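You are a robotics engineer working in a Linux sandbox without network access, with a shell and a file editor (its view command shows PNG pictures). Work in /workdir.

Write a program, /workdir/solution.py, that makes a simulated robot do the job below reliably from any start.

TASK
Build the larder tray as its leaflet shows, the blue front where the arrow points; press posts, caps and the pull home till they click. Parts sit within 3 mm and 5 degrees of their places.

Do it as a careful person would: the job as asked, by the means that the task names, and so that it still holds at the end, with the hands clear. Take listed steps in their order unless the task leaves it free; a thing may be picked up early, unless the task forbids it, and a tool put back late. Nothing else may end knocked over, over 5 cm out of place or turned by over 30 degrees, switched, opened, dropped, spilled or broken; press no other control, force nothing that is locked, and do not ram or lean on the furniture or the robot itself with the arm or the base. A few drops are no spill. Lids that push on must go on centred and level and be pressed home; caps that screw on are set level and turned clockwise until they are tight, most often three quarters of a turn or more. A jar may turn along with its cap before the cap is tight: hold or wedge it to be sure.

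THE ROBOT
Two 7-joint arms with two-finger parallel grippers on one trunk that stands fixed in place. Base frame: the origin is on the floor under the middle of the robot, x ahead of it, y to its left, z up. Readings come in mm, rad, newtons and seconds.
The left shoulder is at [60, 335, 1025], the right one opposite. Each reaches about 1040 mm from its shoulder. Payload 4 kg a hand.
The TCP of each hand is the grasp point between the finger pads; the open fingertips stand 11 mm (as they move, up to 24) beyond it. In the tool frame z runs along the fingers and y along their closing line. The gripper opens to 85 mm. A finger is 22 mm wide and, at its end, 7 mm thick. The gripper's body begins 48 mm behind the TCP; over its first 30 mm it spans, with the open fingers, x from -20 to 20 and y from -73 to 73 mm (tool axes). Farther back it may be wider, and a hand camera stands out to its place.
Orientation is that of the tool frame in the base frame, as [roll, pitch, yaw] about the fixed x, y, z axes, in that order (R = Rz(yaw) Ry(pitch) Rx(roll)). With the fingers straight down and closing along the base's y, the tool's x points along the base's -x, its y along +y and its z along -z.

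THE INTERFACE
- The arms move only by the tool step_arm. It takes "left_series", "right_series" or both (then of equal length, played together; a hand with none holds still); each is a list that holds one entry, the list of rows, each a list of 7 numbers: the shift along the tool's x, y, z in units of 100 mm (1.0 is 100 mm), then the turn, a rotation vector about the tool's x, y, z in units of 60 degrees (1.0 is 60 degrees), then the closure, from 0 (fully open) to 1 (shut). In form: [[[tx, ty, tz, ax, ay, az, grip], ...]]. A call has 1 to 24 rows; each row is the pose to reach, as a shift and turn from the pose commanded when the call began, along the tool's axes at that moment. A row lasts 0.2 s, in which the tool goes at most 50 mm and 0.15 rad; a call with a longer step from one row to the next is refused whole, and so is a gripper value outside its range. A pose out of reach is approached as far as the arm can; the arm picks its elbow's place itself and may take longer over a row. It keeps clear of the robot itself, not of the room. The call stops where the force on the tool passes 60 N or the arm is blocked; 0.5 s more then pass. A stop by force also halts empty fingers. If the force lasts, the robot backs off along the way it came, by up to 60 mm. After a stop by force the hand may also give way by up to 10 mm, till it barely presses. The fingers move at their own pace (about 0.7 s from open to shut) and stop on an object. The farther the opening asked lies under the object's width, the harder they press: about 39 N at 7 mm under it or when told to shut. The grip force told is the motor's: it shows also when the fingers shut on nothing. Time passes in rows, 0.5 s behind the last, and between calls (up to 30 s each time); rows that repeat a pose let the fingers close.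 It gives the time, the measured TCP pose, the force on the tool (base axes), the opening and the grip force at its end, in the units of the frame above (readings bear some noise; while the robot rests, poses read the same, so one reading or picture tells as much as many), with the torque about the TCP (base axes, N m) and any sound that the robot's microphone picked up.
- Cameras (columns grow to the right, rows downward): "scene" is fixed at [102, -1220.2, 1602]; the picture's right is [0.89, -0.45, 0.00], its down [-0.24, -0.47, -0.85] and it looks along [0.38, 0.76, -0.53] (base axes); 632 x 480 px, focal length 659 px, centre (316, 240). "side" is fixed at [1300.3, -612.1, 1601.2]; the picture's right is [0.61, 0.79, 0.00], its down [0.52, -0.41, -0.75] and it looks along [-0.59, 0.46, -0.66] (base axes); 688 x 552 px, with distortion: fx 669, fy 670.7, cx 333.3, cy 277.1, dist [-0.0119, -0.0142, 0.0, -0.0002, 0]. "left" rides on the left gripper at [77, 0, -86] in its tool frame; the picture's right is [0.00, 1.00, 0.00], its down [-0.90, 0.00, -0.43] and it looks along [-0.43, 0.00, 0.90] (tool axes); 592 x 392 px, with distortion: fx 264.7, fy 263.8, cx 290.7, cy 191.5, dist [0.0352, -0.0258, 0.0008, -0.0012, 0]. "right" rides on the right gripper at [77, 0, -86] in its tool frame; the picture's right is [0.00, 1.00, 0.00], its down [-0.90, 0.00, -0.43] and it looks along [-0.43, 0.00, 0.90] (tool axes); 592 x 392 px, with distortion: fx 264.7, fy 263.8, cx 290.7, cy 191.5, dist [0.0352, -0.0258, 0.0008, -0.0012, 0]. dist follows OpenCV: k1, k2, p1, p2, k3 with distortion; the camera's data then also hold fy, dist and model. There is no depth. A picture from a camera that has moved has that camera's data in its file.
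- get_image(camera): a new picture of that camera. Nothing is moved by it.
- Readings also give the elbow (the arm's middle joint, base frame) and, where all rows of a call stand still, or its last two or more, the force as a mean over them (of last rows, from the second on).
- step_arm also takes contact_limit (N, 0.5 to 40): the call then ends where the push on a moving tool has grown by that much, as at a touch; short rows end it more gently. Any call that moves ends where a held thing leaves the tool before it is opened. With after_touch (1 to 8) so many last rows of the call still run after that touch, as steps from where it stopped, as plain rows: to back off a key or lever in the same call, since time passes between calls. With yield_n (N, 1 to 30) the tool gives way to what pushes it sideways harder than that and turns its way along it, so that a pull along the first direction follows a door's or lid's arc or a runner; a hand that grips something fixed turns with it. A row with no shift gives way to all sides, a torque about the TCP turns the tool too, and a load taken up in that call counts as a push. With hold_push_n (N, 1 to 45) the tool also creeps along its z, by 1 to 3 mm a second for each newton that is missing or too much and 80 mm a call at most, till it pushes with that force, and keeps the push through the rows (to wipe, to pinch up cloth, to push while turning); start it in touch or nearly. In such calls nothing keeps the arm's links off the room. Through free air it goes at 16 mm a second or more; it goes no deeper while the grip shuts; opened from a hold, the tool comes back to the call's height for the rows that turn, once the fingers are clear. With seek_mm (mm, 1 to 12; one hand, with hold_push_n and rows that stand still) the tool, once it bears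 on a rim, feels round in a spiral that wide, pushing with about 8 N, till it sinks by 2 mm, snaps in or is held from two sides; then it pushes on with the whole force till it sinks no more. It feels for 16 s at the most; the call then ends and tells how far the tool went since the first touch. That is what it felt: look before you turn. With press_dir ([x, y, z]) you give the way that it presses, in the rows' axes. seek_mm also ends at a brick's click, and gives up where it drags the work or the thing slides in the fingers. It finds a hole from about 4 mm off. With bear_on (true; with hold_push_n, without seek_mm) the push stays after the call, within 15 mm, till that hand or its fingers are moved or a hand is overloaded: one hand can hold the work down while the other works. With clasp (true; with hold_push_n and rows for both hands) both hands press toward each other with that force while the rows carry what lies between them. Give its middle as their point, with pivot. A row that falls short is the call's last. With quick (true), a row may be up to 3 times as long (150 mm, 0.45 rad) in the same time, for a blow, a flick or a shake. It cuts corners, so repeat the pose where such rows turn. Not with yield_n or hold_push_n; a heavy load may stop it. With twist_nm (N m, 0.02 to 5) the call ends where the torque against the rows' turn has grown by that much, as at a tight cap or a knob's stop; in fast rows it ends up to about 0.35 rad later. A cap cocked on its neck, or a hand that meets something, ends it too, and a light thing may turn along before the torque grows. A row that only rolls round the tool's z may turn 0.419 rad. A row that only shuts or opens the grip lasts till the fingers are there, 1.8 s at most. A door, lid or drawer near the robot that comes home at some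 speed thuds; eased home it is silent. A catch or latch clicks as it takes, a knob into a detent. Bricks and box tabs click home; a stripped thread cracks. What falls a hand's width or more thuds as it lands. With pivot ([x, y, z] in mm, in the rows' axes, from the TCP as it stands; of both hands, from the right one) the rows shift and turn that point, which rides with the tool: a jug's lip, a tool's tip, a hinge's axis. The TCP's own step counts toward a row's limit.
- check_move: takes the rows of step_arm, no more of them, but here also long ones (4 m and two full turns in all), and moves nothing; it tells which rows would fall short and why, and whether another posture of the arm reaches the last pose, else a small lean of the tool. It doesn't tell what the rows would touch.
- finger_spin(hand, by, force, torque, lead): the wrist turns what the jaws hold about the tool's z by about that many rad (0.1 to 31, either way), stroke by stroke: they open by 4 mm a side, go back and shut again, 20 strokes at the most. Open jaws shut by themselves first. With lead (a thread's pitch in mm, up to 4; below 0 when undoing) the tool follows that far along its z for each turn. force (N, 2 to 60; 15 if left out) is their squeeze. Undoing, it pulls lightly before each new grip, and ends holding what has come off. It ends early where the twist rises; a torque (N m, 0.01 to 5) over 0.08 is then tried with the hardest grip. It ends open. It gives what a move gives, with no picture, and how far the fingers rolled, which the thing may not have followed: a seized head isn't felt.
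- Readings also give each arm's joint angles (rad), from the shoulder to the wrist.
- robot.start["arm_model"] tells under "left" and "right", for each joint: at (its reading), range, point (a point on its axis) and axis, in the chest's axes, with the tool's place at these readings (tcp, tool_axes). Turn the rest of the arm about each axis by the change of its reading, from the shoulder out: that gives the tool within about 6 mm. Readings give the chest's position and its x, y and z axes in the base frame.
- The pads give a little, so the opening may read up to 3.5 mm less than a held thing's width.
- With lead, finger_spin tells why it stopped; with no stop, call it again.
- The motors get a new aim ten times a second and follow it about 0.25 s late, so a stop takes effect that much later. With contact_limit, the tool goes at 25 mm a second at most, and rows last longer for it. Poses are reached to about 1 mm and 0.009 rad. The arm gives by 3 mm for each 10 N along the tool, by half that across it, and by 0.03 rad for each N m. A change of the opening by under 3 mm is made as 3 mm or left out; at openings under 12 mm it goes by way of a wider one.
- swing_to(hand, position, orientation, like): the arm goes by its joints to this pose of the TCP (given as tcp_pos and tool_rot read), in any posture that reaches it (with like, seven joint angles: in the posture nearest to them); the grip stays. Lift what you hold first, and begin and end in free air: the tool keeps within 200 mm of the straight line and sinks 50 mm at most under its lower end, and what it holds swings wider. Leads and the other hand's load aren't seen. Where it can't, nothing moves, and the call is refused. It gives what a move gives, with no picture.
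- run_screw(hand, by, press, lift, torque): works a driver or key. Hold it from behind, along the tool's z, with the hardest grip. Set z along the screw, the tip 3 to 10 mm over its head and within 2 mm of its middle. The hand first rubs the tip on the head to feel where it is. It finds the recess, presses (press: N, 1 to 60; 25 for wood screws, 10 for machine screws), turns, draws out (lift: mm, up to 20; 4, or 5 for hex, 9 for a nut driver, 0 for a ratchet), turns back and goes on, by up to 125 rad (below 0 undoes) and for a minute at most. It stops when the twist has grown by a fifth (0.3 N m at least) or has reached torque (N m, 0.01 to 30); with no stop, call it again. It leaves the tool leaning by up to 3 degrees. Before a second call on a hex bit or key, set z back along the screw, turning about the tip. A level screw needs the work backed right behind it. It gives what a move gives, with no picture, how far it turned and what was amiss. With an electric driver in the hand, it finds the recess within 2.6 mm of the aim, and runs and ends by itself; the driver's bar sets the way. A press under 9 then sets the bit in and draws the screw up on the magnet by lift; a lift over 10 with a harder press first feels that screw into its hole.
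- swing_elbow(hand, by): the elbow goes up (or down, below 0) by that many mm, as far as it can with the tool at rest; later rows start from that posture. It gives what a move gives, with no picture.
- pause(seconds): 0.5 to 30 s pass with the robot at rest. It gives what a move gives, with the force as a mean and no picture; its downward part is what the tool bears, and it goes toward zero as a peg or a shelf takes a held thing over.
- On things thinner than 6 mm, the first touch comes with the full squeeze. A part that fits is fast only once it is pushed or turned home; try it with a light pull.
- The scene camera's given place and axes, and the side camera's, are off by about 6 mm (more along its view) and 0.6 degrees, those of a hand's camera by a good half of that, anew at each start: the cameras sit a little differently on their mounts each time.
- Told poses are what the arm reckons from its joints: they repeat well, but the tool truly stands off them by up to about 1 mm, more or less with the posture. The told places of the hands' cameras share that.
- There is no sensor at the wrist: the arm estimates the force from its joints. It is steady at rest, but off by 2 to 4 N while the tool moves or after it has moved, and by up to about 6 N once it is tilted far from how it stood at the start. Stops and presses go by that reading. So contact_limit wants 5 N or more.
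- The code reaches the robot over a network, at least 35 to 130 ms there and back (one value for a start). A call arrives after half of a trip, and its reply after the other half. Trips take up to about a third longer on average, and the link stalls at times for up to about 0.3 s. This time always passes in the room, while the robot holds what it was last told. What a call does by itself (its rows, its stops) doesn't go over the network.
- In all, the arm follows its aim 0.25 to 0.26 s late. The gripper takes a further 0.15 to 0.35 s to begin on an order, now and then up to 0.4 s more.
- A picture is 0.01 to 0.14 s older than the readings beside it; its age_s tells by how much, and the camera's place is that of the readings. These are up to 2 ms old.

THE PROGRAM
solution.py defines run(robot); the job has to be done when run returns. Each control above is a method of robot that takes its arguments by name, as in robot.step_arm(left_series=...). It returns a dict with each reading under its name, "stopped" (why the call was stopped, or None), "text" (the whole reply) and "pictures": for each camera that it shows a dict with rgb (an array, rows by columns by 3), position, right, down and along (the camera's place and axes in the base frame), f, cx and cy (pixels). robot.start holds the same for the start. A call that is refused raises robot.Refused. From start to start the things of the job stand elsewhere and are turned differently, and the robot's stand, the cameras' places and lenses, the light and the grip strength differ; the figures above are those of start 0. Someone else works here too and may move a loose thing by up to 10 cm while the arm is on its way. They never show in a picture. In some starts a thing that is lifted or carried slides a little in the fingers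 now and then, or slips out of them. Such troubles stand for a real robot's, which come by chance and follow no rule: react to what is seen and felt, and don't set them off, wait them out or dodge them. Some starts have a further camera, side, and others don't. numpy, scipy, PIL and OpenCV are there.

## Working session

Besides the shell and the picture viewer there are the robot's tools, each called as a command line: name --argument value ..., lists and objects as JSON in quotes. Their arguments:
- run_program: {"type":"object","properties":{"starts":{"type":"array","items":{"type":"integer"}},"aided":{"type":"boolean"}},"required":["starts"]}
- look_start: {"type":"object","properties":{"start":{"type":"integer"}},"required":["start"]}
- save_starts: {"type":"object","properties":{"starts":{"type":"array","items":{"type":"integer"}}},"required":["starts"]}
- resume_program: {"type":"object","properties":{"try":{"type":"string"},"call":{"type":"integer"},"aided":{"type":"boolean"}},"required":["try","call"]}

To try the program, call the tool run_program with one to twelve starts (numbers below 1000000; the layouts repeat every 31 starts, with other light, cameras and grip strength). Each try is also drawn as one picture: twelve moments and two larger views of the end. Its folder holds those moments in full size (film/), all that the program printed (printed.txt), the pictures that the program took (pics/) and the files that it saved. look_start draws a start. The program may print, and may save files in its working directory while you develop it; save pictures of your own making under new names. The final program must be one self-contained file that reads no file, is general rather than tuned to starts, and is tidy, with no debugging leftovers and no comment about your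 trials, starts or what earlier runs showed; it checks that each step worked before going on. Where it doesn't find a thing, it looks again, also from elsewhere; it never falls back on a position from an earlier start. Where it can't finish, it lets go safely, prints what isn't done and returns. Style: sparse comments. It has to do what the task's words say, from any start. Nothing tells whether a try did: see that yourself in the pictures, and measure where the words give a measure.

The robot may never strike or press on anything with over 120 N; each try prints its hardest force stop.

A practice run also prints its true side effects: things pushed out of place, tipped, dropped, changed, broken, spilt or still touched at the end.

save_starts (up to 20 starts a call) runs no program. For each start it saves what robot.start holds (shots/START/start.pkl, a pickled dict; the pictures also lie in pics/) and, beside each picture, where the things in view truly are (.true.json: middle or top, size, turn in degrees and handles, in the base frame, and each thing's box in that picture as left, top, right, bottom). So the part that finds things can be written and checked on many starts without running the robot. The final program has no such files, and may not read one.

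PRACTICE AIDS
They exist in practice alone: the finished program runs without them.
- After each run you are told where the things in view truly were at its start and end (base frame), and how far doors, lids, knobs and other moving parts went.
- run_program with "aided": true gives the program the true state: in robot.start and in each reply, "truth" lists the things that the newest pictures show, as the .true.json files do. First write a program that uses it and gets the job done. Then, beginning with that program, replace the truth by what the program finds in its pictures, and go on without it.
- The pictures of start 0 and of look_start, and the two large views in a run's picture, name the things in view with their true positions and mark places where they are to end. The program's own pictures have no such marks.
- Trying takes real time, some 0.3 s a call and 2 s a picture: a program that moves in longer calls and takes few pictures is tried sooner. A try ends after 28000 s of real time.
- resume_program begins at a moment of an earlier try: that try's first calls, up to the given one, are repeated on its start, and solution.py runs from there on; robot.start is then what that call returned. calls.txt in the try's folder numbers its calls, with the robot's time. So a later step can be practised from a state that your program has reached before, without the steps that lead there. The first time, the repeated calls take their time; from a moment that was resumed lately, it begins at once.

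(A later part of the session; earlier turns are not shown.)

run_program --starts '[5,20,9,30]' --aided true

```text
start 5: the program crashed; ended at 15 s after 5 calls; force stops 0; side effects: none; picture: runs/018_start5/film.png
truly, at the start (base frame, mm): side pane middle [695.0, 340.0, 785.0], turned 0.0 degrees; gallery rail middle [695.0, 185.0, 770.0], turned 0.0 degrees; side pane middle [695.0, 290.0, 785.0], turned 0.0 degrees; gallery rail middle [695.0, 137.0, 770.0], turned 0.0 degrees; front panel middle [763.0, -498.0, 803.0], turned -90.0 degrees; back panel middle [763.0, -446.0, 803.0], turned -90.0 degrees; long divider middle [695.0, 238.0, 781.0], turned 0.0 degrees; cross divider middle [763.0, -394.0, 781.0], turned -90.0 degrees; cross divider middle [763.0, -342.0, 781.0], turned -90.0 degrees; corner post middle [625.0, -321.0, 811.0], turned -90.0 degrees; post cap middle [564.0, -159.0, 758.0], turned -92.0 degrees; corner post middle [625.0, -377.0, 811.0], turned -90.0 degrees; post cap middle [502.0, -497.0, 746.0], turned 2.0 degrees; corner post middle [625.0, -433.0, 811.0], turned -90.0 degrees; post cap middle [570.0, -307.0, 758.0], turned -121.0 degrees; corner post middle [625.0, -489.0, 811.0], turned -90.0 degrees
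truly, at the end (base frame, mm): side pane middle [695.0, 340.0, 785.0], turned 0.0 degrees; gallery rail middle [695.0, 185.0, 770.0], turned 0.0 degrees; side pane middle [695.0, 290.0, 785.0], turned 0.0 degrees; gallery rail middle [695.0, 137.0, 770.0], turned 0.0 degrees; front panel middle [763.0, -498.0, 803.0], turned -90.0 degrees; back panel middle [763.0, -446.0, 803.0], turned -90.0 degrees; long divider middle [695.0, 238.0, 781.0], turned 0.0 degrees; cross divider middle [763.0, -394.0, 781.0], turned -90.0 degrees; cross divider middle [763.0, -342.0, 781.0], turned -90.0 degrees; corner post middle [625.0, -321.0, 811.0], turned -90.0 degrees; post cap middle [564.0, -159.0, 758.0], turned -92.0 degrees; corner post middle [625.0, -377.0, 811.0], turned -90.0 degrees; post cap middle [502.0, -497.0, 746.0], turned 2.0 degrees; corner post middle [625.0, -433.0, 811.0], turned -90.0 degrees; post cap middle [570.0, -307.0, 758.0], turned -121.0 degrees; corner post middle [625.0, -489.0, 811.0], turned -90.0 degrees
Traceback (most recent call last):
  File "solution.py", line 1163, in run
    T0 = time.time(); SPY = Spy(robot); job = Job(SPY); job.calibrate()
                                                        ~~~~~~~~~~~~~^^
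  File "solution.py", line 824, in calibrate
    views = self.find_base()
  File "solution.py", line 811, in find_base
    self.travel(arm, at(x, -arm.side * inward, 30) @ arm.park)
    ~~~~~~~~~~~^^^^^^^^^^^^^^^^^^^^^^^^^^^^^^^^^^^^^^^^^^^^^^^
  File "solution.py", line 772, in travel
    if self.try_travel(arm, goal):
       ~~~~~~~~~~~~~~~^^^^^^^^^^^
  File "solution.py", line 766, in try_travel
    if not poses or not arm.can_follow(poses):
                        ~~~~~~~~~~~~~~^^^^^^^
  File "solution.py", line 624, in can_follow
    text = self.robot.check_move(**self.series(poses[::-math.ceil(len(poses) / 24)][::-1]))['text']
           ~~~~~~~~~~~~~~~~~~~~~^^^^^^^^^^^^^^^^^^^^^^^^^^^^^^^^^^^^^^^^^^^^^^^^^^^^^^^^^^^
  File "solution.py", line 1064, in call
    print(s.n, s.t, name, h[0], len(kw.get(h + '_series', [[]])[0]), 'p', r[h + '_tcp_pos'], 'f', r[h + '_ft_force'], 'w', r[h + '_opening'], r[h + '_finger_force'], 'q', np.array(r[h + '_joint angles']), 'e', np.round(r[h + '_elbow']).astype(int), ex[:300], file=s.log, flush=True)
                                                                          ~^^^^^^^^^^^^^^^^
KeyError: 'left_tcp_pos'

start 20: the program crashed; ended at 17 s after 5 calls; force stops 0; side effects: none; picture: runs/018_start20/film.png
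truly, at the start (base frame, mm): side pane middle [695.0, 340.0, 785.0], turned 0.0 degrees; gallery rail middle [695.0, 185.0, 770.0], turned 0.0 degrees; side pane middle [695.0, 290.0, 785.0], turned 0.0 degrees; gallery rail middle [695.0, 137.0, 770.0], turned 0.0 degrees; front panel middle [763.0, -498.0, 803.0], turned -90.0 degrees; back panel middle [763.0, -446.0, 803.0], turned -90.0 degrees; long divider middle [695.0, 238.0, 781.0], turned 0.0 degrees; cross divider middle [763.0, -394.0, 781.0], turned -90.0 degrees; cross divider middle [763.0, -342.0, 781.0], turned -90.0 degrees; corner post middle [625.0, -321.0, 811.0], turned -90.0 degrees; post cap middle [547.0, -277.0, 758.0], turned -136.0 degrees; corner post middle [625.0, -377.0, 811.0], turned -90.0 degrees; post cap middle [575.0, -168.0, 758.0], turned 75.0 degrees; corner post middle [625.0, -433.0, 811.0], turned -90.0 degrees; post cap middle [516.0, -152.0, 753.0], turned -90.0 degrees; corner post middle [625.0, -489.0, 811.0], turned -90.0 degrees
truly, at the end (base frame, mm): side pane middle [695.0, 340.0, 785.0], turned 0.0 degrees; gallery rail middle [695.0, 185.0, 770.0], turned 0.0 degrees; side pane middle [695.0, 290.0, 785.0], turned 0.0 degrees; gallery rail middle [695.0, 137.0, 770.0], turned 0.0 degrees; front panel middle [763.0, -498.0, 803.0], turned -90.0 degrees; back panel middle [763.0, -446.0, 803.0], turned -90.0 degrees; long divider middle [695.0, 238.0, 781.0], turned 0.0 degrees; cross divider middle [763.0, -394.0, 781.0], turned -90.0 degrees; cross divider middle [763.0, -342.0, 781.0], turned -90.0 degrees; corner post middle [625.0, -321.0, 811.0], turned -90.0 degrees; post cap middle [547.0, -277.0, 758.0], turned -136.0 degrees; corner post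 middle [625.0, -377.0, 811.0], turned -90.0 degrees; post cap middle [575.0, -168.0, 758.0], turned 75.0 degrees; corner post middle [625.0, -433.0, 811.0], turned -90.0 degrees; post cap middle [516.0, -152.0, 753.0], turned -90.0 degrees; corner post middle [625.0, -489.0, 811.0], turned -90.0 degrees
Traceback (most recent call last):
  File "solution.py", line 1163, in run
    T0 = time.time(); SPY = Spy(robot); job = Job(SPY); job.calibrate()
                                                        ~~~~~~~~~~~~~^^
  File "solution.py", line 824, in calibrate
    views = self.find_base()
  File "solution.py", line 811, in find_base
    self.travel(arm, at(x, -arm.side * inward, 30) @ arm.park)
    ~~~~~~~~~~~^^^^^^^^^^^^^^^^^^^^^^^^^^^^^^^^^^^^^^^^^^^^^^^
  File "solution.py", line 772, in travel
    if self.try_travel(arm, goal):
       ~~~~~~~~~~~~~~~^^^^^^^^^^^
  File "solution.py", line 766, in try_travel
    if not poses or not arm.can_follow(poses):
                        ~~~~~~~~~~~~~~^^^^^^^
  File "solution.py", line 624, in can_follow
    text = self.robot.check_move(**self.series(poses[::-math.ceil(len(poses) / 24)][::-1]))['text']
           ~~~~~~~~~~~~~~~~~~~~~^^^^^^^^^^^^^^^^^^^^^^^^^^^^^^^^^^^^^^^^^^^^^^^^^^^^^^^^^^^
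  File "solution.py", line 1064, in call
    print(s.n, s.t, name, h[0], len(kw.get(h + '_series', [[]])[0]), 'p', r[h + '_tcp_pos'], 'f', r[h + '_ft_force'], 'w', r[h + '_opening'], r[h + '_finger_force'], 'q', np.array(r[h + '_joint angles']), 'e', np.round(r[h + '_elbow']).astype(int), ex[:300], file=s.log, flush=True)
                                                                          ~^^^^^^^^^^^^^^^^
KeyError: 'left_tcp_pos'

start 9: the program crashed; ended at 17 s after 5 calls; force stops 0; side effects: none; picture: runs/018_start9/film.png
truly, at the start (base frame, mm): side pane middle [695.0, 490.0, 785.0], turned 0.0 degrees; gallery rail middle [695.0, 335.0, 770.0], turned 0.0 degrees; side pane middle [695.0, 440.0, 785.0], turned 0.0 degrees; gallery rail middle [695.0, 287.0, 770.0], turned 0.0 degrees; front panel middle [763.0, -348.0, 803.0], turned -90.0 degrees; back panel middle [763.0, -296.0, 803.0], turned -90.0 degrees; long divider middle [695.0, 388.0, 781.0], turned 0.0 degrees; cross divider middle [763.0, -244.0, 781.0], turned -90.0 degrees; cross divider middle [763.0, -192.0, 781.0], turned -90.0 degrees; corner post middle [625.0, -171.0, 811.0], turned -90.0 degrees; post cap middle [715.0, -384.0, 753.0], turned -177.0 degrees; corner post middle [625.0, -227.0, 811.0], turned -90.0 degrees; post cap middle [540.0, -81.0, 758.0], turned -158.0 degrees; corner post middle [625.0, -283.0, 811.0], turned -90.0 degrees; post cap middle [610.0, -385.0, 753.0], turned -94.0 degrees; corner post middle [625.0, -339.0, 811.0], turned -90.0 degrees
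truly, at the end (base frame, mm): side pane middle [695.0, 490.0, 785.0], turned 0.0 degrees; gallery rail middle [695.0, 335.0, 770.0], turned 0.0 degrees; side pane middle [695.0, 440.0, 785.0], turned 0.0 degrees; gallery rail middle [695.0, 287.0, 770.0], turned 0.0 degrees; front panel middle [763.0, -348.0, 803.0], turned -90.0 degrees; back panel middle [763.0, -296.0, 803.0], turned -90.0 degrees; long divider middle [695.0, 388.0, 781.0], turned 0.0 degrees; cross divider middle [763.0, -244.0, 781.0], turned -90.0 degrees; cross divider middle [763.0, -192.0, 781.0], turned -90.0 degrees; corner post middle [625.0, -171.0, 811.0], turned -90.0 degrees; post cap middle [715.0, -384.0, 753.0], turned -177.0 degrees; corner post middle [625.0, -227.0, 811.0], turned -90.0 degrees; post cap middle [540.0, -81.0, 758.0], turned -158.0 degrees; corner post middle [625.0, -283.0, 811.0], turned -90.0 degrees; post cap middle [610.0, -385.0, 753.0], turned -94.0 degrees; corner post middle [625.0, -339.0, 811.0], turned -90.0 degrees
Traceback (most recent call last):
  File "solution.py", line 1163, in run
    T0 = time.time(); SPY = Spy(robot); job = Job(SPY); job.calibrate()
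                                                        ~~~~~~~~~~~~~^^
  File "solution.py", line 824, in calibrate
    views = self.find_base()
  File "solution.py", line 811, in find_base
    self.travel(arm, at(x, -arm.side * inward, 30) @ arm.park)
    ~~~~~~~~~~~^^^^^^^^^^^^^^^^^^^^^^^^^^^^^^^^^^^^^^^^^^^^^^^
  File "solution.py", line 772, in travel
    if self.try_travel(arm, goal):
       ~~~~~~~~~~~~~~~^^^^^^^^^^^
  File "solution.py", line 766, in try_travel
    if not poses or not arm.can_follow(poses):
                        ~~~~~~~~~~~~~~^^^^^^^
  File "solution.py", line 624, in can_follow
    text = self.robot.check_move(**self.series(poses[::-math.ceil(len(poses) / 24)][::-1]))['text']
           ~~~~~~~~~~~~~~~~~~~~~^^^^^^^^^^^^^^^^^^^^^^^^^^^^^^^^^^^^^^^^^^^^^^^^^^^^^^^^^^^
  File "solution.py", line 1064, in call
    print(s.n, s.t, name, h[0], len(kw.get(h + '_series', [[]])[0]), 'p', r[h + '_tcp_pos'], 'f', r[h + '_ft_force'], 'w', r[h + '_opening'], r[h + '_finger_force'], 'q', np.array(r[h + '_joint angles']), 'e', np.round(r[h + '_elbow']).astype(int), ex[:300], file=s.log, flush=True)
                                                                          ~^^^^^^^^^^^^^^^^
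KeyError: 'left_tcp_pos'

start 30: the program crashed; ended at 17 s after 5 calls; force stops 0; side effects: none; picture: runs/018_start30/film.png
truly, at the start (base frame, mm): side pane middle [695.0, 390.0, 785.0], turned 0.0 degrees; gallery rail middle [695.0, 235.0, 770.0], turned 0.0 degrees; side pane middle [695.0, 340.0, 785.0], turned 0.0 degrees; gallery rail middle [695.0, 187.0, 770.0], turned 0.0 degrees; front panel middle [763.0, -448.0, 803.0], turned -90.0 degrees; back panel middle [763.0, -396.0, 803.0], turned -90.0 degrees; long divider middle [695.0, 288.0, 781.0], turned 0.0 degrees; cross divider middle [763.0, -344.0, 781.0], turned -90.0 degrees; cross divider middle [763.0, -292.0, 781.0], turned -90.0 degrees; corner post middle [625.0, -271.0, 811.0], turned -90.0 degrees; post cap middle [858.0, -120.0, 758.0], turned -52.0 degrees; corner post middle [625.0, -327.0, 811.0], turned -90.0 degrees; post cap middle [556.0, -157.0, 758.0], turned 110.0 degrees; corner post middle [625.0, -383.0, 811.0], turned -90.0 degrees; post cap middle [580.0, -389.0, 758.0], turned -166.0 degrees; corner post middle [625.0, -439.0, 811.0], turned -90.0 degrees
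truly, at the end (base frame, mm): side pane middle [695.0, 390.0, 785.0], turned 0.0 degrees; gallery rail middle [695.0, 235.0, 770.0], turned 0.0 degrees; side pane middle [695.0, 340.0, 785.0], turned 0.0 degrees; gallery rail middle [695.0, 187.0, 770.0], turned 0.0 degrees; front panel middle [763.0, -448.0, 803.0], turned -90.0 degrees; back panel middle [763.0, -396.0, 803.0], turned -90.0 degrees; long divider middle [695.0, 288.0, 781.0], turned 0.0 degrees; cross divider middle [763.0, -344.0, 781.0], turned -90.0 degrees; cross divider middle [763.0, -292.0, 781.0], turned -90.0 degrees; corner post middle [625.0, -271.0, 811.0], turned -90.0 degrees; post cap middle [858.0, -120.0, 758.0], turned -52.0 degrees; corner post middle [625.0, -327.0, 811.0], turned -90.0 degrees; post cap middle [556.0, -157.0, 758.0], turned 110.0 degrees; corner post middle [625.0, -383.0, 811.0], turned -90.0 degrees; post cap middle [580.0, -389.0, 758.0], turned -166.0 degrees; corner post middle [625.0, -439.0, 811.0], turned -90.0 degrees
Traceback (most recent call last):
  File "solution.py", line 1163, in run
    T0 = time.time(); SPY = Spy(robot); job = Job(SPY); job.calibrate()
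                                                        ~~~~~~~~~~~~~^^
  File "solution.py", line 824, in calibrate
    views = self.find_base()
  File "solution.py", line 811, in find_base
    self.travel(arm, at(x, -arm.side * inward, 30) @ arm.park)
    ~~~~~~~~~~~^^^^^^^^^^^^^^^^^^^^^^^^^^^^^^^^^^^^^^^^^^^^^^^
  File "solution.py", line 772, in travel
    if self.try_travel(arm, goal):
       ~~~~~~~~~~~~~~~^^^^^^^^^^^
  File "solution.py", line 766, in try_travel
    if not poses or not arm.can_follow(poses):
                        ~~~~~~~~~~~~~~^^^^^^^
  File "solution.py", line 624, in can_follow
    text = self.robot.check_move(**self.series(poses[::-math.ceil(len(poses) / 24)][::-1]))['text']
           ~~~~~~~~~~~~~~~~~~~~~^^^^^^^^^^^^^^^^^^^^^^^^^^^^^^^^^^^^^^^^^^^^^^^^^^^^^^^^^^^
  File "solution.py", line 1064, in call
    print(s.n, s.t, name, h[0], len(kw.get(h + '_series', [[]])[0]), 'p', r[h + '_tcp_pos'], 'f', r[h + '_ft_force'], 'w', r[h + '_opening'], r[h + '_finger_force'], 'q', np.array(r[h + '_joint angles']), 'e', np.round(r[h + '_elbow']).astype(int), ex[:300], file=s.log, flush=True)
                                                                          ~^^^^^^^^^^^^^^^^
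KeyError: 'left_tcp_pos'
```

```bash
cd /workdir/w; ls -la . src; wc -l src/*.py; cat src/a_geo.py
```

```text
.:
total 8184
drwxr-xr-x 3 agent agent    4096 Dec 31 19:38 .
drwxr-xr-x 8 agent agent    4096 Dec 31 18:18 ..
-rw-r--r-- 1 agent agent 2487585 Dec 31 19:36 a.png
-rw-r--r-- 1 agent agent  974274 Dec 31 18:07 b.png
-rw-r--r-- 1 agent agent    1013 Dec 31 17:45 cal1.py
-rw-r--r-- 1 agent agent    2049 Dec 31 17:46 cal2.py
-rw-r--r-- 1 agent agent     276 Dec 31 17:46 cal_006_start0_l.pkl
-rw-r--r-- 1 agent agent     276 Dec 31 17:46 cal_006_start0_r.pkl
-rw-r--r-- 1 agent agent     276 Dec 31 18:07 cal_009_start0_l.pkl
-rw-r--r-- 1 agent agent     276 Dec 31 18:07 cal_009_start0_r.pkl
-rw-r--r-- 1 agent agent       3 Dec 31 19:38 cfg.json
-rw-r--r-- 1 agent agent     844 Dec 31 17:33 ex1.py
-rw-r--r-- 1 agent agent    1306 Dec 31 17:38 ex2.py
-rw-r--r-- 1 agent agent    2126 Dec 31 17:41 ex3.py
-rw-r--r-- 1 agent agent    1018 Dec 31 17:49 ex4.py
-rw-r--r-- 1 agent agent    1327 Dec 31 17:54 ex5.py
-rw-r--r-- 1 agent agent    1751 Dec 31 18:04 ex6.py
-rw-r--r-- 1 agent agent     987 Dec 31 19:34 ex7.py
-rw-r--r-- 1 agent agent    1945 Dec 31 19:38 ex8.py
-rw-r--r-- 1 agent agent    1724 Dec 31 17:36 geo.py
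-rw-r--r-- 1 agent agent    1681 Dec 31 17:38 kin.py
-rw-r--r-- 1 agent agent    3420 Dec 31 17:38 lib0.py
-rw-r--r-- 1 agent agent 4777726 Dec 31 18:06 m.png
-rw-r--r-- 1 agent agent     337 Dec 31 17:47 meas.py
-rwxr-xr-x 1 agent agent     169 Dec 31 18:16 mk.sh
-rw-r--r-- 1 agent agent     563 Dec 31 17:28 mont.py
-rw-r--r-- 1 agent agent     519 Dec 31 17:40 show.py
drwxr-xr-x 2 agent agent    4096 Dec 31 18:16 src
-rw-r--r-- 1 agent agent     469 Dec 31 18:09 t1.py
-rw-r--r-- 1 agent agent     264 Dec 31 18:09 t2.py
-rw-r--r-- 1 agent agent    1230 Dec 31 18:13 t3.py
-rw-r--r-- 1 agent agent    1201 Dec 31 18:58 t4.py
-rw-r--r-- 1 agent agent     927 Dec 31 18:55 t5.py
-rw-r--r-- 1 agent agent     697 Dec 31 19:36 t6.py
-rw-r--r-- 1 agent agent    5077 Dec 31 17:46 vis0.py

src:
total 72
drwxr-xr-x 2 agent agent  4096 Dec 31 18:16 .
drwxr-xr-x 3 agent agent  4096 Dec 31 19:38 ..
-rw-r--r-- 1 agent agent 11361 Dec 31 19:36 a_geo.py
-rw-r--r-- 1 agent agent 12327 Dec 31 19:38 b_vis.py
-rw-r--r-- 1 agent agent  8175 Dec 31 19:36 c_arm.py
-rw-r--r-- 1 agent agent 18455 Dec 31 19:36 d_job.py
-rw-r--r-- 1 agent agent  5792 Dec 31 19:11 z_dev.py
  275 src/a_geo.py
  228 src/b_vis.py
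  164 src/c_arm.py
  378 src/d_job.py
   98 src/z_dev.py
 1143 total
"""Builds the larder tray with two arms, guided by the hand cameras.

Lengths are mm, poses are 4x4 matrices. The kit's frame lies in the middle of the base plate's top,
with y along the arrow. A box is the affine image of the cube [-1, 1]^3.
"""
import copy
import functools
import itertools
import math
import re
from dataclasses import dataclass

import cv2
import numpy as np
from scipy.optimize import least_squares
from scipy.spatial.transform import Rotation

inv, norm = np.linalg.inv, np.linalg.norm
DEG = math.pi / 180
X, Y, Z = 0, 1, 2
SIGNS = (1, -1)
CUBE = np.array(list(itertools.product(SIGNS, repeat=3)), float)


class Setback(Exception):
    """A step did not go as planned."""


# ---------------------------------------------------------------- geometry

def at(x=0.0, y=0.0, z=0.0):
    pose = np.eye(4)
    pose[:3, 3] = x, y, z
    return pose


def turn(axis, degrees):
    pose, i, j = np.eye(4), (axis + 1) % 3, (axis + 2) % 3
    pose[i, i] = pose[j, j] = math.cos(degrees * DEG)
    pose[j, i] = math.sin(degrees * DEG)
    pose[i, j] = -pose[j, i]
    return pose


def rigid(twist):
    twist = np.array(twist, float)
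    pose = np.tile(np.eye(4), twist.shape[:-1] + (1, 1))
    pose[..., :3, :3] = Rotation.from_rotvec(twist[..., 3:]).as_matrix()
    pose[..., :3, 3] = twist[..., :3]
    return pose


def between(a, b):
    """Shift and rotation vector from pose a to pose b, in a's axes."""
    step = inv(a) @ b
    return np.r_[step[:3, 3], Rotation.from_matrix(step[:3, :3]).as_rotvec()]


def apart(a, b):
    step = between(a, b)
    return norm(step[:3]), norm(step[3:]) / DEG


def steps(a, b, mm, degrees):
    distance, angle = apart(a, b)
    count = max(1, math.ceil(distance / mm), math.ceil(angle / degrees))
    return list(a @ rigid(np.outer(np.arange(1, count + 1) / count, between(a, b))))


def about(frame, motion):
    return frame @ motion @ inv(frame)


def apply(pose, points):
    return np.asarray(points, float) @ pose[:3, :3].T + pose[:3, 3]


def heading(pose):
    return math.atan2(pose[1, 0], pose[0, 0]) / DEG


def level(pose):
    return at(*pose[:3, 3]) @ turn(Z, heading(pose))


def lean(pitch, yaw=0.0):
    """Tool pointing down and, by pitch, towards the bearing yaw, with its camera on top."""
    return turn(Z, yaw) @ turn(Y, -pitch) @ turn(X, 180)


def spread(*values):
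    """Three distances and three angles in degrees, as the spread of a twist."""
    return np.array(values, float) * [1, 1, 1, DEG, DEG, DEG]


def boxes(*limits):
    """Boxes from (x0, x1, y0, y1, z0, z1)."""
    spans = np.array(limits, float).reshape(-1, 3, 2)
    return np.array([at(*s.mean(1)) @ np.diag([*abs(s[:, 1] - s[:, 0]) / 2, 1]) for s in spans])


def beam(a, b, half_width, half_depth):
    """Box from a to b; its width lies as nearly along x as it can."""
    a, b = np.array(a, float), np.array(b, float)
    depth = np.cross(b - a, [1, 0, 1e-6])
    width = np.cross(depth, b - a)
    box = at(*(a + b) / 2)
    box[:3, :3] = np.c_[width / norm(width) * half_width, depth / norm(depth) * half_depth, (b - a) / 2]
    return box[None]


def gap(these, those, far=40.0):
    """Least clearance between two sets of boxes, by separating axes; negative where they overlap."""
    offset = those[None, :, :3, 3] - these[:, None, :3, 3]
    extent = abs(these[:, None, :3, :3]).sum(3) + abs(those[None, :, :3, :3]).sum(3)
    i, j = np.nonzero((abs(offset) - extent).max(2) < far)
    if not len(i):
        return far
    a, b = these[i, :3, :3].transpose(0, 2, 1), those[j, :3, :3].transpose(0, 2, 1)
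    axes = np.concatenate([a, b, np.cross(a[:, :, None], b[:, None]).reshape(-1, 9, 3)], 1)
    axes /= np.maximum(norm(axes, axis=2, keepdims=True), 1e-9)
    widths = abs(axes @ np.concatenate([a, b], 1).transpose(0, 2, 1)).sum(2)
    gaps = np.where(widths > 1e-3, abs(axes @ offset[i, j, :, None])[..., 0] - widths, -np.inf)
    return min(far, gaps.max(1).min())


def hidden(eye, points, solids, margin):
    """Which points lie behind or inside the boxes, each grown by the margin."""
    result = np.zeros(len(points), bool)
    for box, back in zip(solids, inv(solids)):
        size = 1 + margin / norm(box[:3, :3], axis=0)
        start = apply(back, eye)
        ray = apply(back, points) - start
        ray[abs(ray) < 1e-9] = 1e-9
        t0, t1 = (-size - start) / ray, (size - start) / ray
        enter, leave = np.minimum(t0, t1).max(1), np.maximum(t0, t1).min(1)
        result |= (enter < leave) & (leave > 0) & (enter < 1)
    return result


def along(segments, spacing):
    """Points on line segments, and their directions."""
    points, directions = [], []
    for a, b in np.array(segments, float):
        length = norm(b - a)
        count = int(max(0, length - 3) / min(spacing, max(2, length / 12))) + 1
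        share = 0.5 + (np.arange(count) - (count - 1) / 2) * max(0, length - 3) / max(1, count - 1) / length
        points += list(a + np.outer(share, b - a))
        directions += [(b - a) / length] * count
    return np.array(points), np.array(directions)


def outer_edges(solids, spacing):
    """Points on the convex edges of a union of boxes, and their directions."""
    pairs = [(a, b) for a, b in itertools.combinations(CUBE, 2) if abs(a - b).sum() == 2]
    points, directions = along([apply(box, pair) for box in solids for pair in pairs], spacing)
    probes = points[:, None] + 0.05 * CUBE
    inside = np.any([abs(apply(back, probes)).max(2) < 1 for back in inv(solids)], 0)
    convex = inside.sum(1) == 2
    return points[convex], directions[convex]


# ---------------------------------------------------------------- the kit

BOARD_TOP, TABLE_TOP = -16, -28


@dataclass(eq=False)
class Kind:
    solids: np.ndarray
    edges: tuple = None
    top: float = 0        # height of the edge or face that is gripped
    thick: float = 6      # between the jaws
    depths: tuple = ()    # how far the fingers may reach below the top
    offsets: tuple = (0,)
    rolls: tuple = (0,)   # of the hand against the part that its holder allows
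    turns: tuple = (0, 180)
    gates: tuple = ()     # heights over its seat at which it enters something
    play: float = 0       # across its last gate, if it may go in leaning
    button: float = None  # height at which it is pressed home
    bright: bool = False  # its edges run with the brighter side on their right

    def __post_init__(self):
        self.edges = self.edges or outer_edges(self.solids, 5)
        corners = np.concatenate([apply(box, CUBE) for box in self.solids])
        self.low, self.high = corners.min(0), corners.max(0)
        self.corners = np.where(CUBE > 0, self.high, self.low)


def base_outline():
    def square(x, y, half):
        return [(x - half, y - half), (x - half, y + half), (x + half, y + half), (x + half, y - half)]
    g, arm, end = 3.45, 86.5, 146.5
    grooves = [(-g, -end), (-g, -50 - g), (-arm, -50 - g), (-arm, -50 + g), (-g, -50 + g),
               (-g, 50 - g), (-arm, 50 - g), (-arm, 50 + g), (-g, 50 + g), (-g, end)]
    loops = [[(105, -165), (105, 165), (-105, 165), (-105, -165)],
             grooves + [(-x, -y) for x, y in grooves],
             [(-50.3, 81), (-50.3, 107.8), (-59.1, 107.8), (-45, 128.8), (-30.9, 107.8), (-39.7, 107.8), (-39.7, 81)]]
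    loops += [square(90 * i, 150 * j, 7.15) for i in SIGNS for j in SIGNS]
    return along([[(*loop[k - 1], 0), (*loop[k], 0)] for loop in loops for k in range(len(loop))], 4)


def plate(length, height, slots=(), solid=(0, 0), **more):
    """A 6 mm plate; at its slots only the heights within solid remain."""
    cuts = [-length / 2] + [x + side for x in slots for side in (-3.7, 3.7)] + [length / 2]
    pieces = [(a, b, -3, 3, *(solid if k % 2 else (0, height))) for k, (a, b) in enumerate(zip(cuts, cuts[1:]))]
    return Kind(boxes(*pieces), top=height, depths=(26, 20, 15, 12), offsets=(0, -12, 12, -22, 22, -30, 30),
                rolls=(0, -1.5, 1.5), **more)


BASE = Kind(boxes((-105, 105, -165, 165, BOARD_TOP, 0)), base_outline(), bright=True)
POST = Kind(boxes((-6.7, 6.7, -6.7, 6.7, -10, 0), (-7, 7, -7, 7, 0, 96), (-4, 4, -4, 4, 96, 103),
                  *[(inner * i, 13 * i, inner * j, 13 * j, *heights) for i in SIGNS for j in SIGNS
                    for inner, heights in ((3.9, (0, 80)), (7, (80, 96)))]),
            top=96, thick=26, depths=(37,), turns=(0, 90, 180, 270), gates=(10,), button=103)
LONG = plate(292, 50, (-50, 50), (0, 25), gates=(5,))
CROSS = plate(172, 50, (0,), (25, 50), gates=(50, 25, 5))
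PANE = plate(284, 58, gates=(96, 80), play=2.2)
PANEL = plate(164, 94, gates=(96, 80))
RAIL = Kind(boxes((-142, 142, -6, 6, 0, 12)), top=12, thick=12, depths=(19, 16), offsets=(0, -12, 12, -22, 22),
            rolls=(0, -8, 8), gates=(16,), play=1.6)
CAP = Kind(boxes((-13.5, 13.5, -13.5, 13.5, 0, 12)), top=12, thick=27, depths=(10,), turns=(0, 90, 180, 270),
           rolls=(0, -8, 8, -14, 14), gates=(7,), button=12)
PULL = Kind(boxes((-14.8, 14.8, -28, 28, 0, 2.5), (-14.8, -12.4, -28, 28, -10, 0), (-5.6, -3.2, -28, 28, -10, 0),
                  (12.4, 14.8, -28, 28, -7, 0)),
            top=2.5, thick=56, depths=(16, 13, 10), offsets=(0, -4, 4, -8, 8, -12, 12), turns=(0,), gates=(10,), button=2.5)

# name, kind, place in its holder, place in the tray; in the leaflet's order
LEAFLET = [
    *[(f'post {k + 1}', POST, at(-90, -241 - 56 * k, -3), at(x, y))
      for k, (x, y) in enumerate([(90, 150), (90, -150), (-90, 150), (-90, -150)])],
    ('long divider', LONG, at(-20, 318, -12), at(0, 0, -5) @ turn(Z, 90)),
    ('cross divider 1', CROSS, at(48, -262, -12), at(0, -50, -5)),
    ('cross divider 2', CROSS, at(48, -314, -12), at(0, 50, -5)),
    ('side pane 1', PANE, at(-20, 370, -12), at(90) @ turn(Z, 90)),
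    ('side pane 2', PANE, at(-20, 420, -12), at(-90) @ turn(Z, 90)),
    ('back panel', PANEL, at(48, -366, -12), at(0, -150)),
    ('front panel', PANEL, at(48, -418, -12), at(0, 150)),
    ('rail 1', RAIL, at(-20, 265, -4), at(90, 0, 80) @ turn(Z, 90)),
    ('rail 2', RAIL, at(-20, 217, -4), at(-90, 0, 80) @ turn(Z, 90)),
    *[(f'cap {k + 1}', CAP, None, at(x, y, 96))
      for k, (x, y) in enumerate([(90, 150), (90, -150), (-90, 150), (-90, -150)])],
    ('pull', PULL, at(44, -206, 8) @ turn(Z, 90), at(0, 159, 94) @ turn(Z, 90)),
]

BOARD = (-183, 143, -447, 447, TABLE_TOP, BOARD_TOP)
FIXTURES = Kind(boxes(
    (-260, 500, -900, 900, -70, TABLE_TOP), BOARD,
    (215, 480, -330, 330, TABLE_TOP, 250),    # the leaflet on its stand
    (-108, -72, -431, -219, BOARD_TOP, -3), (9, 79, -218, -212, BOARD_TOP, 8),
    *[(x - 6, x + 6, 201, 282, BOARD_TOP, -4) for x in (-105, 65)],
    *[(home[0, 3] + 0.6 * i * kind.high[X] - 9, home[0, 3] + 0.6 * i * kind.high[X] + 9,
       home[1, 3] + 3.5 * j, home[1, 3] + 13.5 * j, BOARD_TOP, 2)
      for _, kind, home, _ in LEAFLET if kind.thick == 6 for i in SIGNS for j in SIGNS],
    *[(x * i, 117 * i, y * j, 178 * j, BOARD_TOP, -5) for i in SIGNS for j in SIGNS for x, y in ((74, 168), (107, 138))],
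), edges=((), ()))


@dataclass(eq=False)
class Thing:
    name: str
    kind: Kind
    pose: np.ndarray = None
    seat: np.ndarray = None
    done: bool = False

    @property
    def solids(self):
        return self.pose @ self.kind.solids

    @property
    def centre(self):
        return apply(self.pose, (self.kind.low + self.kind.high) / 2)
```

```bash
cd /workdir/w; cat src/b_vis.py
```

```text
# ---------------------------------------------------------------- vision

CAMERA = at(77, 0, -86) @ turn(Y, -25.5) @ turn(Z, 90)
VIEW_SPREAD = spread(0.4, 0.4, 0.4, 0.06, 0.06, 0.06)
EYE_SPREAD = np.r_[spread(4, 4, 4, 0.6, 0.6, 0.6), 0.006, 0.7, 0.7]
EDGE_NOISE = 0.7


class View:
    """A hand camera's picture. The arm's eye corrects its mount and lens, error this one pose."""

    def __init__(self, arm, picture, hands):
        self.arm, self.lens, self.hands = arm, picture, hands
        self.image = np.asarray(picture['rgb'], np.float32)
        self.told = at(*picture['position'])
        axes = np.array([picture['right'], picture['down'], picture['along']], float).T
        self.told[:3, :3] = Rotation.from_matrix(axes).as_matrix()
        self.error = np.zeros(6)

    def imagined(self, tool, hands):
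        other = copy.copy(self)
        other.told, other.hands = tool @ CAMERA, hands
        return other

    @property
    def pose(self):
        return self.told @ rigid(self.error) @ rigid(self.arm.eye[:6])

    def project(self, points):
        local = apply(inv(self.pose), points)
        depth = np.maximum(local[..., 2], 0.6 * np.hypot(local[..., 0], local[..., 1]) + 1e-3)
        x, y = local[..., 0] / depth, local[..., 1] / depth
        k1, k2, p1, p2, k3 = self.lens.get('dist', np.zeros(5))
        r2 = x * x + y * y
        radial = 1 + r2 * (k1 + r2 * (k2 + r2 * k3))
        u = (x * radial + 2 * p1 * x * y + p2 * (r2 + 2 * x * x)) * self.lens['f']
        v = (y * radial + 2 * p2 * x * y + p1 * (r2 + 2 * y * y)) * self.lens.get('fy', self.lens['f'])
        return np.stack([u, v], -1) * (1 + self.arm.eye[6]) + self.arm.eye[7:] + [self.lens['cx'], self.lens['cy']]

    def inside(self, points):
        pixels = self.project(points)
        return ((pixels > 4) & (pixels < np.array(self.image.shape[1::-1]) - 5)).all(-1)

    def sees(self, points, solids):
        eye = self.pose[:3, 3]
        return self.inside(points) & ~hidden(eye, points, self.hands, 2) & ~hidden(eye, points, solids, 0.7)

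    def sample(self, pixels, image=None, smooth=cv2.INTER_LINEAR):
        grid = pixels.reshape(len(pixels), -1, 2).astype(np.float32)
        values = cv2.remap(self.image if image is None else image, grid, None, smooth)
        return values.reshape(pixels.shape[:-1] + (-1,))

    def colour(self, points):
        return self.sample(self.project(points))

    def normals(self, points, directions):
        tangent = self.project(points + 0.1 * directions) - self.project(points)
        return np.stack([tangent[..., 1], -tangent[..., 0]], -1) / (norm(tangent, axis=-1, keepdims=True) + 1e-9)

    def pulls(self, points, normals):
        """Pixels that each edge moves along its normal for a millimetre along x, y and z."""
        pixels = self.project(points)
        return np.stack([((self.project(points + 0.01 * e) - pixels) * normals).sum(1) * 100 for e in np.eye(3)], 1)

    def visible(self, thing, solids):
        """The thing's edge points that this picture shows, and their directions, in its own frame."""
        points, directions = thing.kind.edges
        world = apply(thing.pose, points)
        shown = self.sees(world, solids) & ~hidden(self.pose[:3, 3], world, thing.solids, -0.02)
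        rays = apply(inv(thing.pose), self.pose[:3, 3]) - points
        shown &= abs((rays * directions).sum(1)) < 0.985 * norm(rays, axis=1)
        return points[shown], directions[shown]

    def find_edges(self, points, normals, radius, signed):
        """Distance along each normal to the likeliest edge, in pixels, and that edge's contrast."""
        span = np.arange(-radius - 1, radius + 1.01, 0.25)
        tangents = normals[:, ::-1] * [-1, 1]
        grid = (self.project(points)[:, None, None] + span[:, None, None] * normals[:, None, None]
                + np.array([-1, 0, 1])[:, None] * tangents[:, None, None])
        profile = self.sample(grid, smooth=cv2.INTER_CUBIC).mean(2)
        change = profile[:, 4:] - profile[:, :-4]
        slope = np.maximum(change.mean(2), 0) if signed else norm(change, axis=2) / math.sqrt(3)
        before, here, after, span = slope[:, :-2], slope[:, 1:-1], slope[:, 2:], span[3:-3]
        score = np.where((here >= before) & (here > after), np.sqrt(here) * np.exp(-(span / radius) ** 2), 0)
        best = np.arange(len(points)), score.argmax(1)
        bend = np.minimum(before[best] - 2 * here[best] + after[best], -1e-6)
        found = score[best] > 0
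        return (span[best[1]] + 0.125 * (before[best] - after[best]) / bend) * found, here[best] * found


def wrench(points, pulls, frame):
    local = pulls @ frame[:3, :3]
    return np.c_[local, np.cross(apply(inv(frame), points), local)]


def adjust(views, groups, solids, radii, calibrate=False):
    """Fits the edges of things in the views and returns the share of each thing's edges that match.

    A group is (things that move as one, a frame, their spread in it); solids(thing) may hide a thing.
    """
    arms = list(dict.fromkeys(view.arm for view in views)) if calibrate else []
    blocks = ([([view], view.error, VIEW_SPREAD) for view in views] + [([arm], arm.eye, EYE_SPREAD) for arm in arms]
              + [(things, np.zeros(6), np.maximum(sigma, 1e-6)) for things, _, sigma in groups])
    ends = np.cumsum([len(value) for _, value, _ in blocks])
    slot = {owner: slice(end - len(value), end) for (owners, value, _), end in zip(blocks, ends) for owner in owners}
    state, sigma = (np.concatenate([block[k] for block in blocks]) for k in (1, 2))
    frames = {thing: frame for things, frame, _ in groups for thing in things}
    first = {thing: thing.pose for thing in frames}
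    for k, radius in enumerate(np.repeat(radii, 2)):
        if k % 6 == 0:
            shown = {(view, thing): view.visible(thing, solids(thing)) for view in views for thing in frames}
        normal, right = np.diag(sigma ** -2), -state / sigma ** 2
        matches = {thing: [] for thing in frames}
        for (view, thing), (points, directions) in shown.items():
            if not len(points):
                continue
            points = apply(thing.pose, points)
            normals = view.normals(points, directions @ thing.pose[:3, :3].T)
            offsets, contrast = view.find_edges(points, normals, radius, thing.kind.bright)
            pulls = view.pulls(points, normals)
            rows = np.zeros((len(points), len(state)))
            rows[:, slot[view]] = -wrench(points, pulls, view.pose)
            rows[:, slot[thing]] = wrench(points, pulls, frames[thing])
            if calibrate:
                zoom = ((view.project(points) - [view.lens['cx'], view.lens['cy']]) * normals).sum(1)
                rows[:, slot[view.arm]] = np.c_[rows[:, slot[view]], zoom, normals]
            weight = contrast ** 2 / (contrast ** 2 + 36) / (1 + (offsets / (radius / 4)) ** 2) / EDGE_NOISE ** 2
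            normal += rows.T @ (rows * weight[:, None])
            right += rows.T @ (offsets * weight)
            matches[thing] += list((abs(offsets) < 0.7) & (contrast > 3))
        state = state + np.linalg.solve(normal, right)
        for view in views:
            view.error = state[slot[view]]
        for arm in arms:
            arm.eye = state[slot[arm]]
        for thing, frame in frames.items():
            thing.pose = about(frame, rigid(state[slot[thing]])) @ first[thing]
    return {thing: sum(hits) / (len(hits) + 5) for thing, hits in matches.items()}


def doubt(views, thing, solids):
    """How far off the thing's corners may be after a fit in these views."""
    normal = np.diag(spread(5, 5, 5, 5, 5, 5) ** -2)
    for view in views:
        points, directions = view.visible(thing, solids)
        points = apply(thing.pose, points)
        rows = wrench(points, view.pulls(points, view.normals(points, directions @ thing.pose[:3, :3].T)), thing.pose)
        normal += rows.T @ rows / EDGE_NOISE ** 2
    rows = wrench(np.repeat(thing.kind.corners, 3, 0), np.tile(np.eye(3), (8, 1)), np.eye(4))
    return math.sqrt(np.trace(rows @ inv(normal) @ rows.T) / 8)


def search(views, thing, solids, frame, sigma, rounds=6):
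    """Moves the thing, within its spread, to where its edges lie best on those of the pictures."""
    rng = np.random.default_rng(0)
    evidence = []
    for view in views:
        points, directions = view.visible(thing, solids)
        if len(points):
            keep = rng.permutation(len(points))[:220]
            points = apply(thing.pose, points[keep])
            normals = view.normals(points, directions[keep] @ thing.pose[:3, :3].T)
            soft = cv2.GaussianBlur(view.image, None, 0.6)
            slopes = [cv2.Sobel(soft, cv2.CV_32F, dx, 1 - dx, scale=0.125) for dx in (1, 0)]
            evidence.append((view, points, normals.astype(np.float32), slopes))
    best = np.zeros(6)
    for k in range(rounds):
        tries = best + rng.normal(size=(600, 6)) * (rng.random((600, 6)) < (0.8, 0.4)[k % 2]) * (1.2, 0.8, 0.3)[k % 3]
        tries[0] = best
        motions = about(frame, rigid(tries * sigma))
        score = -0.4 * (tries ** 2).sum(1)
        for view, points, normals, slopes in evidence:
            pixels = view.project(points @ motions[:, :3, :3].transpose(0, 2, 1) + motions[:, None, :3, 3])
            slope = sum(view.sample(pixels, slopes[c]) * normals[:, c, None] for c in (0, 1))
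            slope = np.maximum(slope.mean(2), 0) if thing.kind.bright else norm(slope, axis=2) / math.sqrt(3)
            score += (slope / (slope + 8)).sum(1)
        best = tries[score.argmax()]
    thing.pose = about(frame, rigid(best * sigma)) @ thing.pose


def plan_view(view, frame, xs, ys):
    """The picture as seen from straight above the frame's xy plane (rows along x), and its points."""
    points = apply(frame, np.stack([*np.meshgrid(xs, ys, indexing='ij'), np.zeros((len(xs), len(ys)))], -1))
    return view.colour(points), points


def blueness(rgb):
    return (rgb[..., 2] - rgb[..., 0]) / (rgb[..., 2] + rgb[..., 0] + 10)


def guess_base(view):
    """Rough pose of the white plate, from its outline and its arrow."""
    best, span = (-1, None), np.arange(-220, 221, 4.0)
    x, y = np.meshgrid(span, span, indexing='ij')
    for height in (738, 768, 798):
        image, points = plan_view(view, at(z=height), np.arange(280, 1150, 4.0), np.arange(-800, 800, 4.0))
        white = image.min(2)
        for yaw in range(-90, 90, 5):
            c, s = math.cos(yaw * DEG), math.sin(yaw * DEG)
            outside = np.maximum(abs(c * x + s * y) - 105, abs(c * y - s * x) - 165)
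            inner, rim = (outside < 0) & (outside > -40), (outside > 0) & (outside < 25)
            score = cv2.filter2D(white, -1, (inner / inner.sum() - rim / rim.sum()).astype(np.float32))
            peak = np.unravel_index(score.argmax(), score.shape)
            if score[peak] > best[0]:
                best = score[peak], at(*points[peak]) @ turn(Z, yaw)
    arrow = [(x, y, 0) for x in range(-65, -24, 4) for y in range(75, 136, 4)]
    return max((best[1], best[1] @ turn(Z, 180)), key=lambda pose: blueness(view.colour(apply(pose, arrow))).std())



def greyness(view, frame):
    """Per pixel: 0 for the colour of the wood, 1 for the grey of the gripper and the caps."""
    tint = blueness(cv2.GaussianBlur(view.image, None, 0.8))
    wood = apply(frame, [(x, y, BOARD_TOP) for x in range(-250, 200, 15) for y in range(-560, 561, 15)])
    warm = np.percentile(view.sample(view.project(wood[view.inside(wood)]), tint), 30)
    grey = max(np.median(tint[-len(tint) // 10:]), warm + 0.12)
    return np.clip((tint - warm) / (grey - warm), 0, 1).astype(np.float32)


def grey_spots(view, frame, solids):
    """Places on the table where the picture shows something grey of about a cap's size."""
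    _, points = plan_view(view, frame @ at(z=BOARD_TOP + 6), np.arange(-250, 210, 2.5), np.arange(-580, 580, 2.5))
    mask = (view.sample(view.project(points), greyness(view, frame))[..., 0] > 0.6) & view.inside(points)
    mask[mask] = view.sees(points[mask], solids)
    count, labels = cv2.connectedComponents(cv2.morphologyEx(mask.astype(np.uint8), cv2.MORPH_OPEN, np.ones((4, 4))))
    blobs = [points[labels == k] for k in range(1, count)]
    return [blob.mean(0) for blob in blobs if len(blob) > 30 and np.ptp(blob, axis=0).max() < 75]
```

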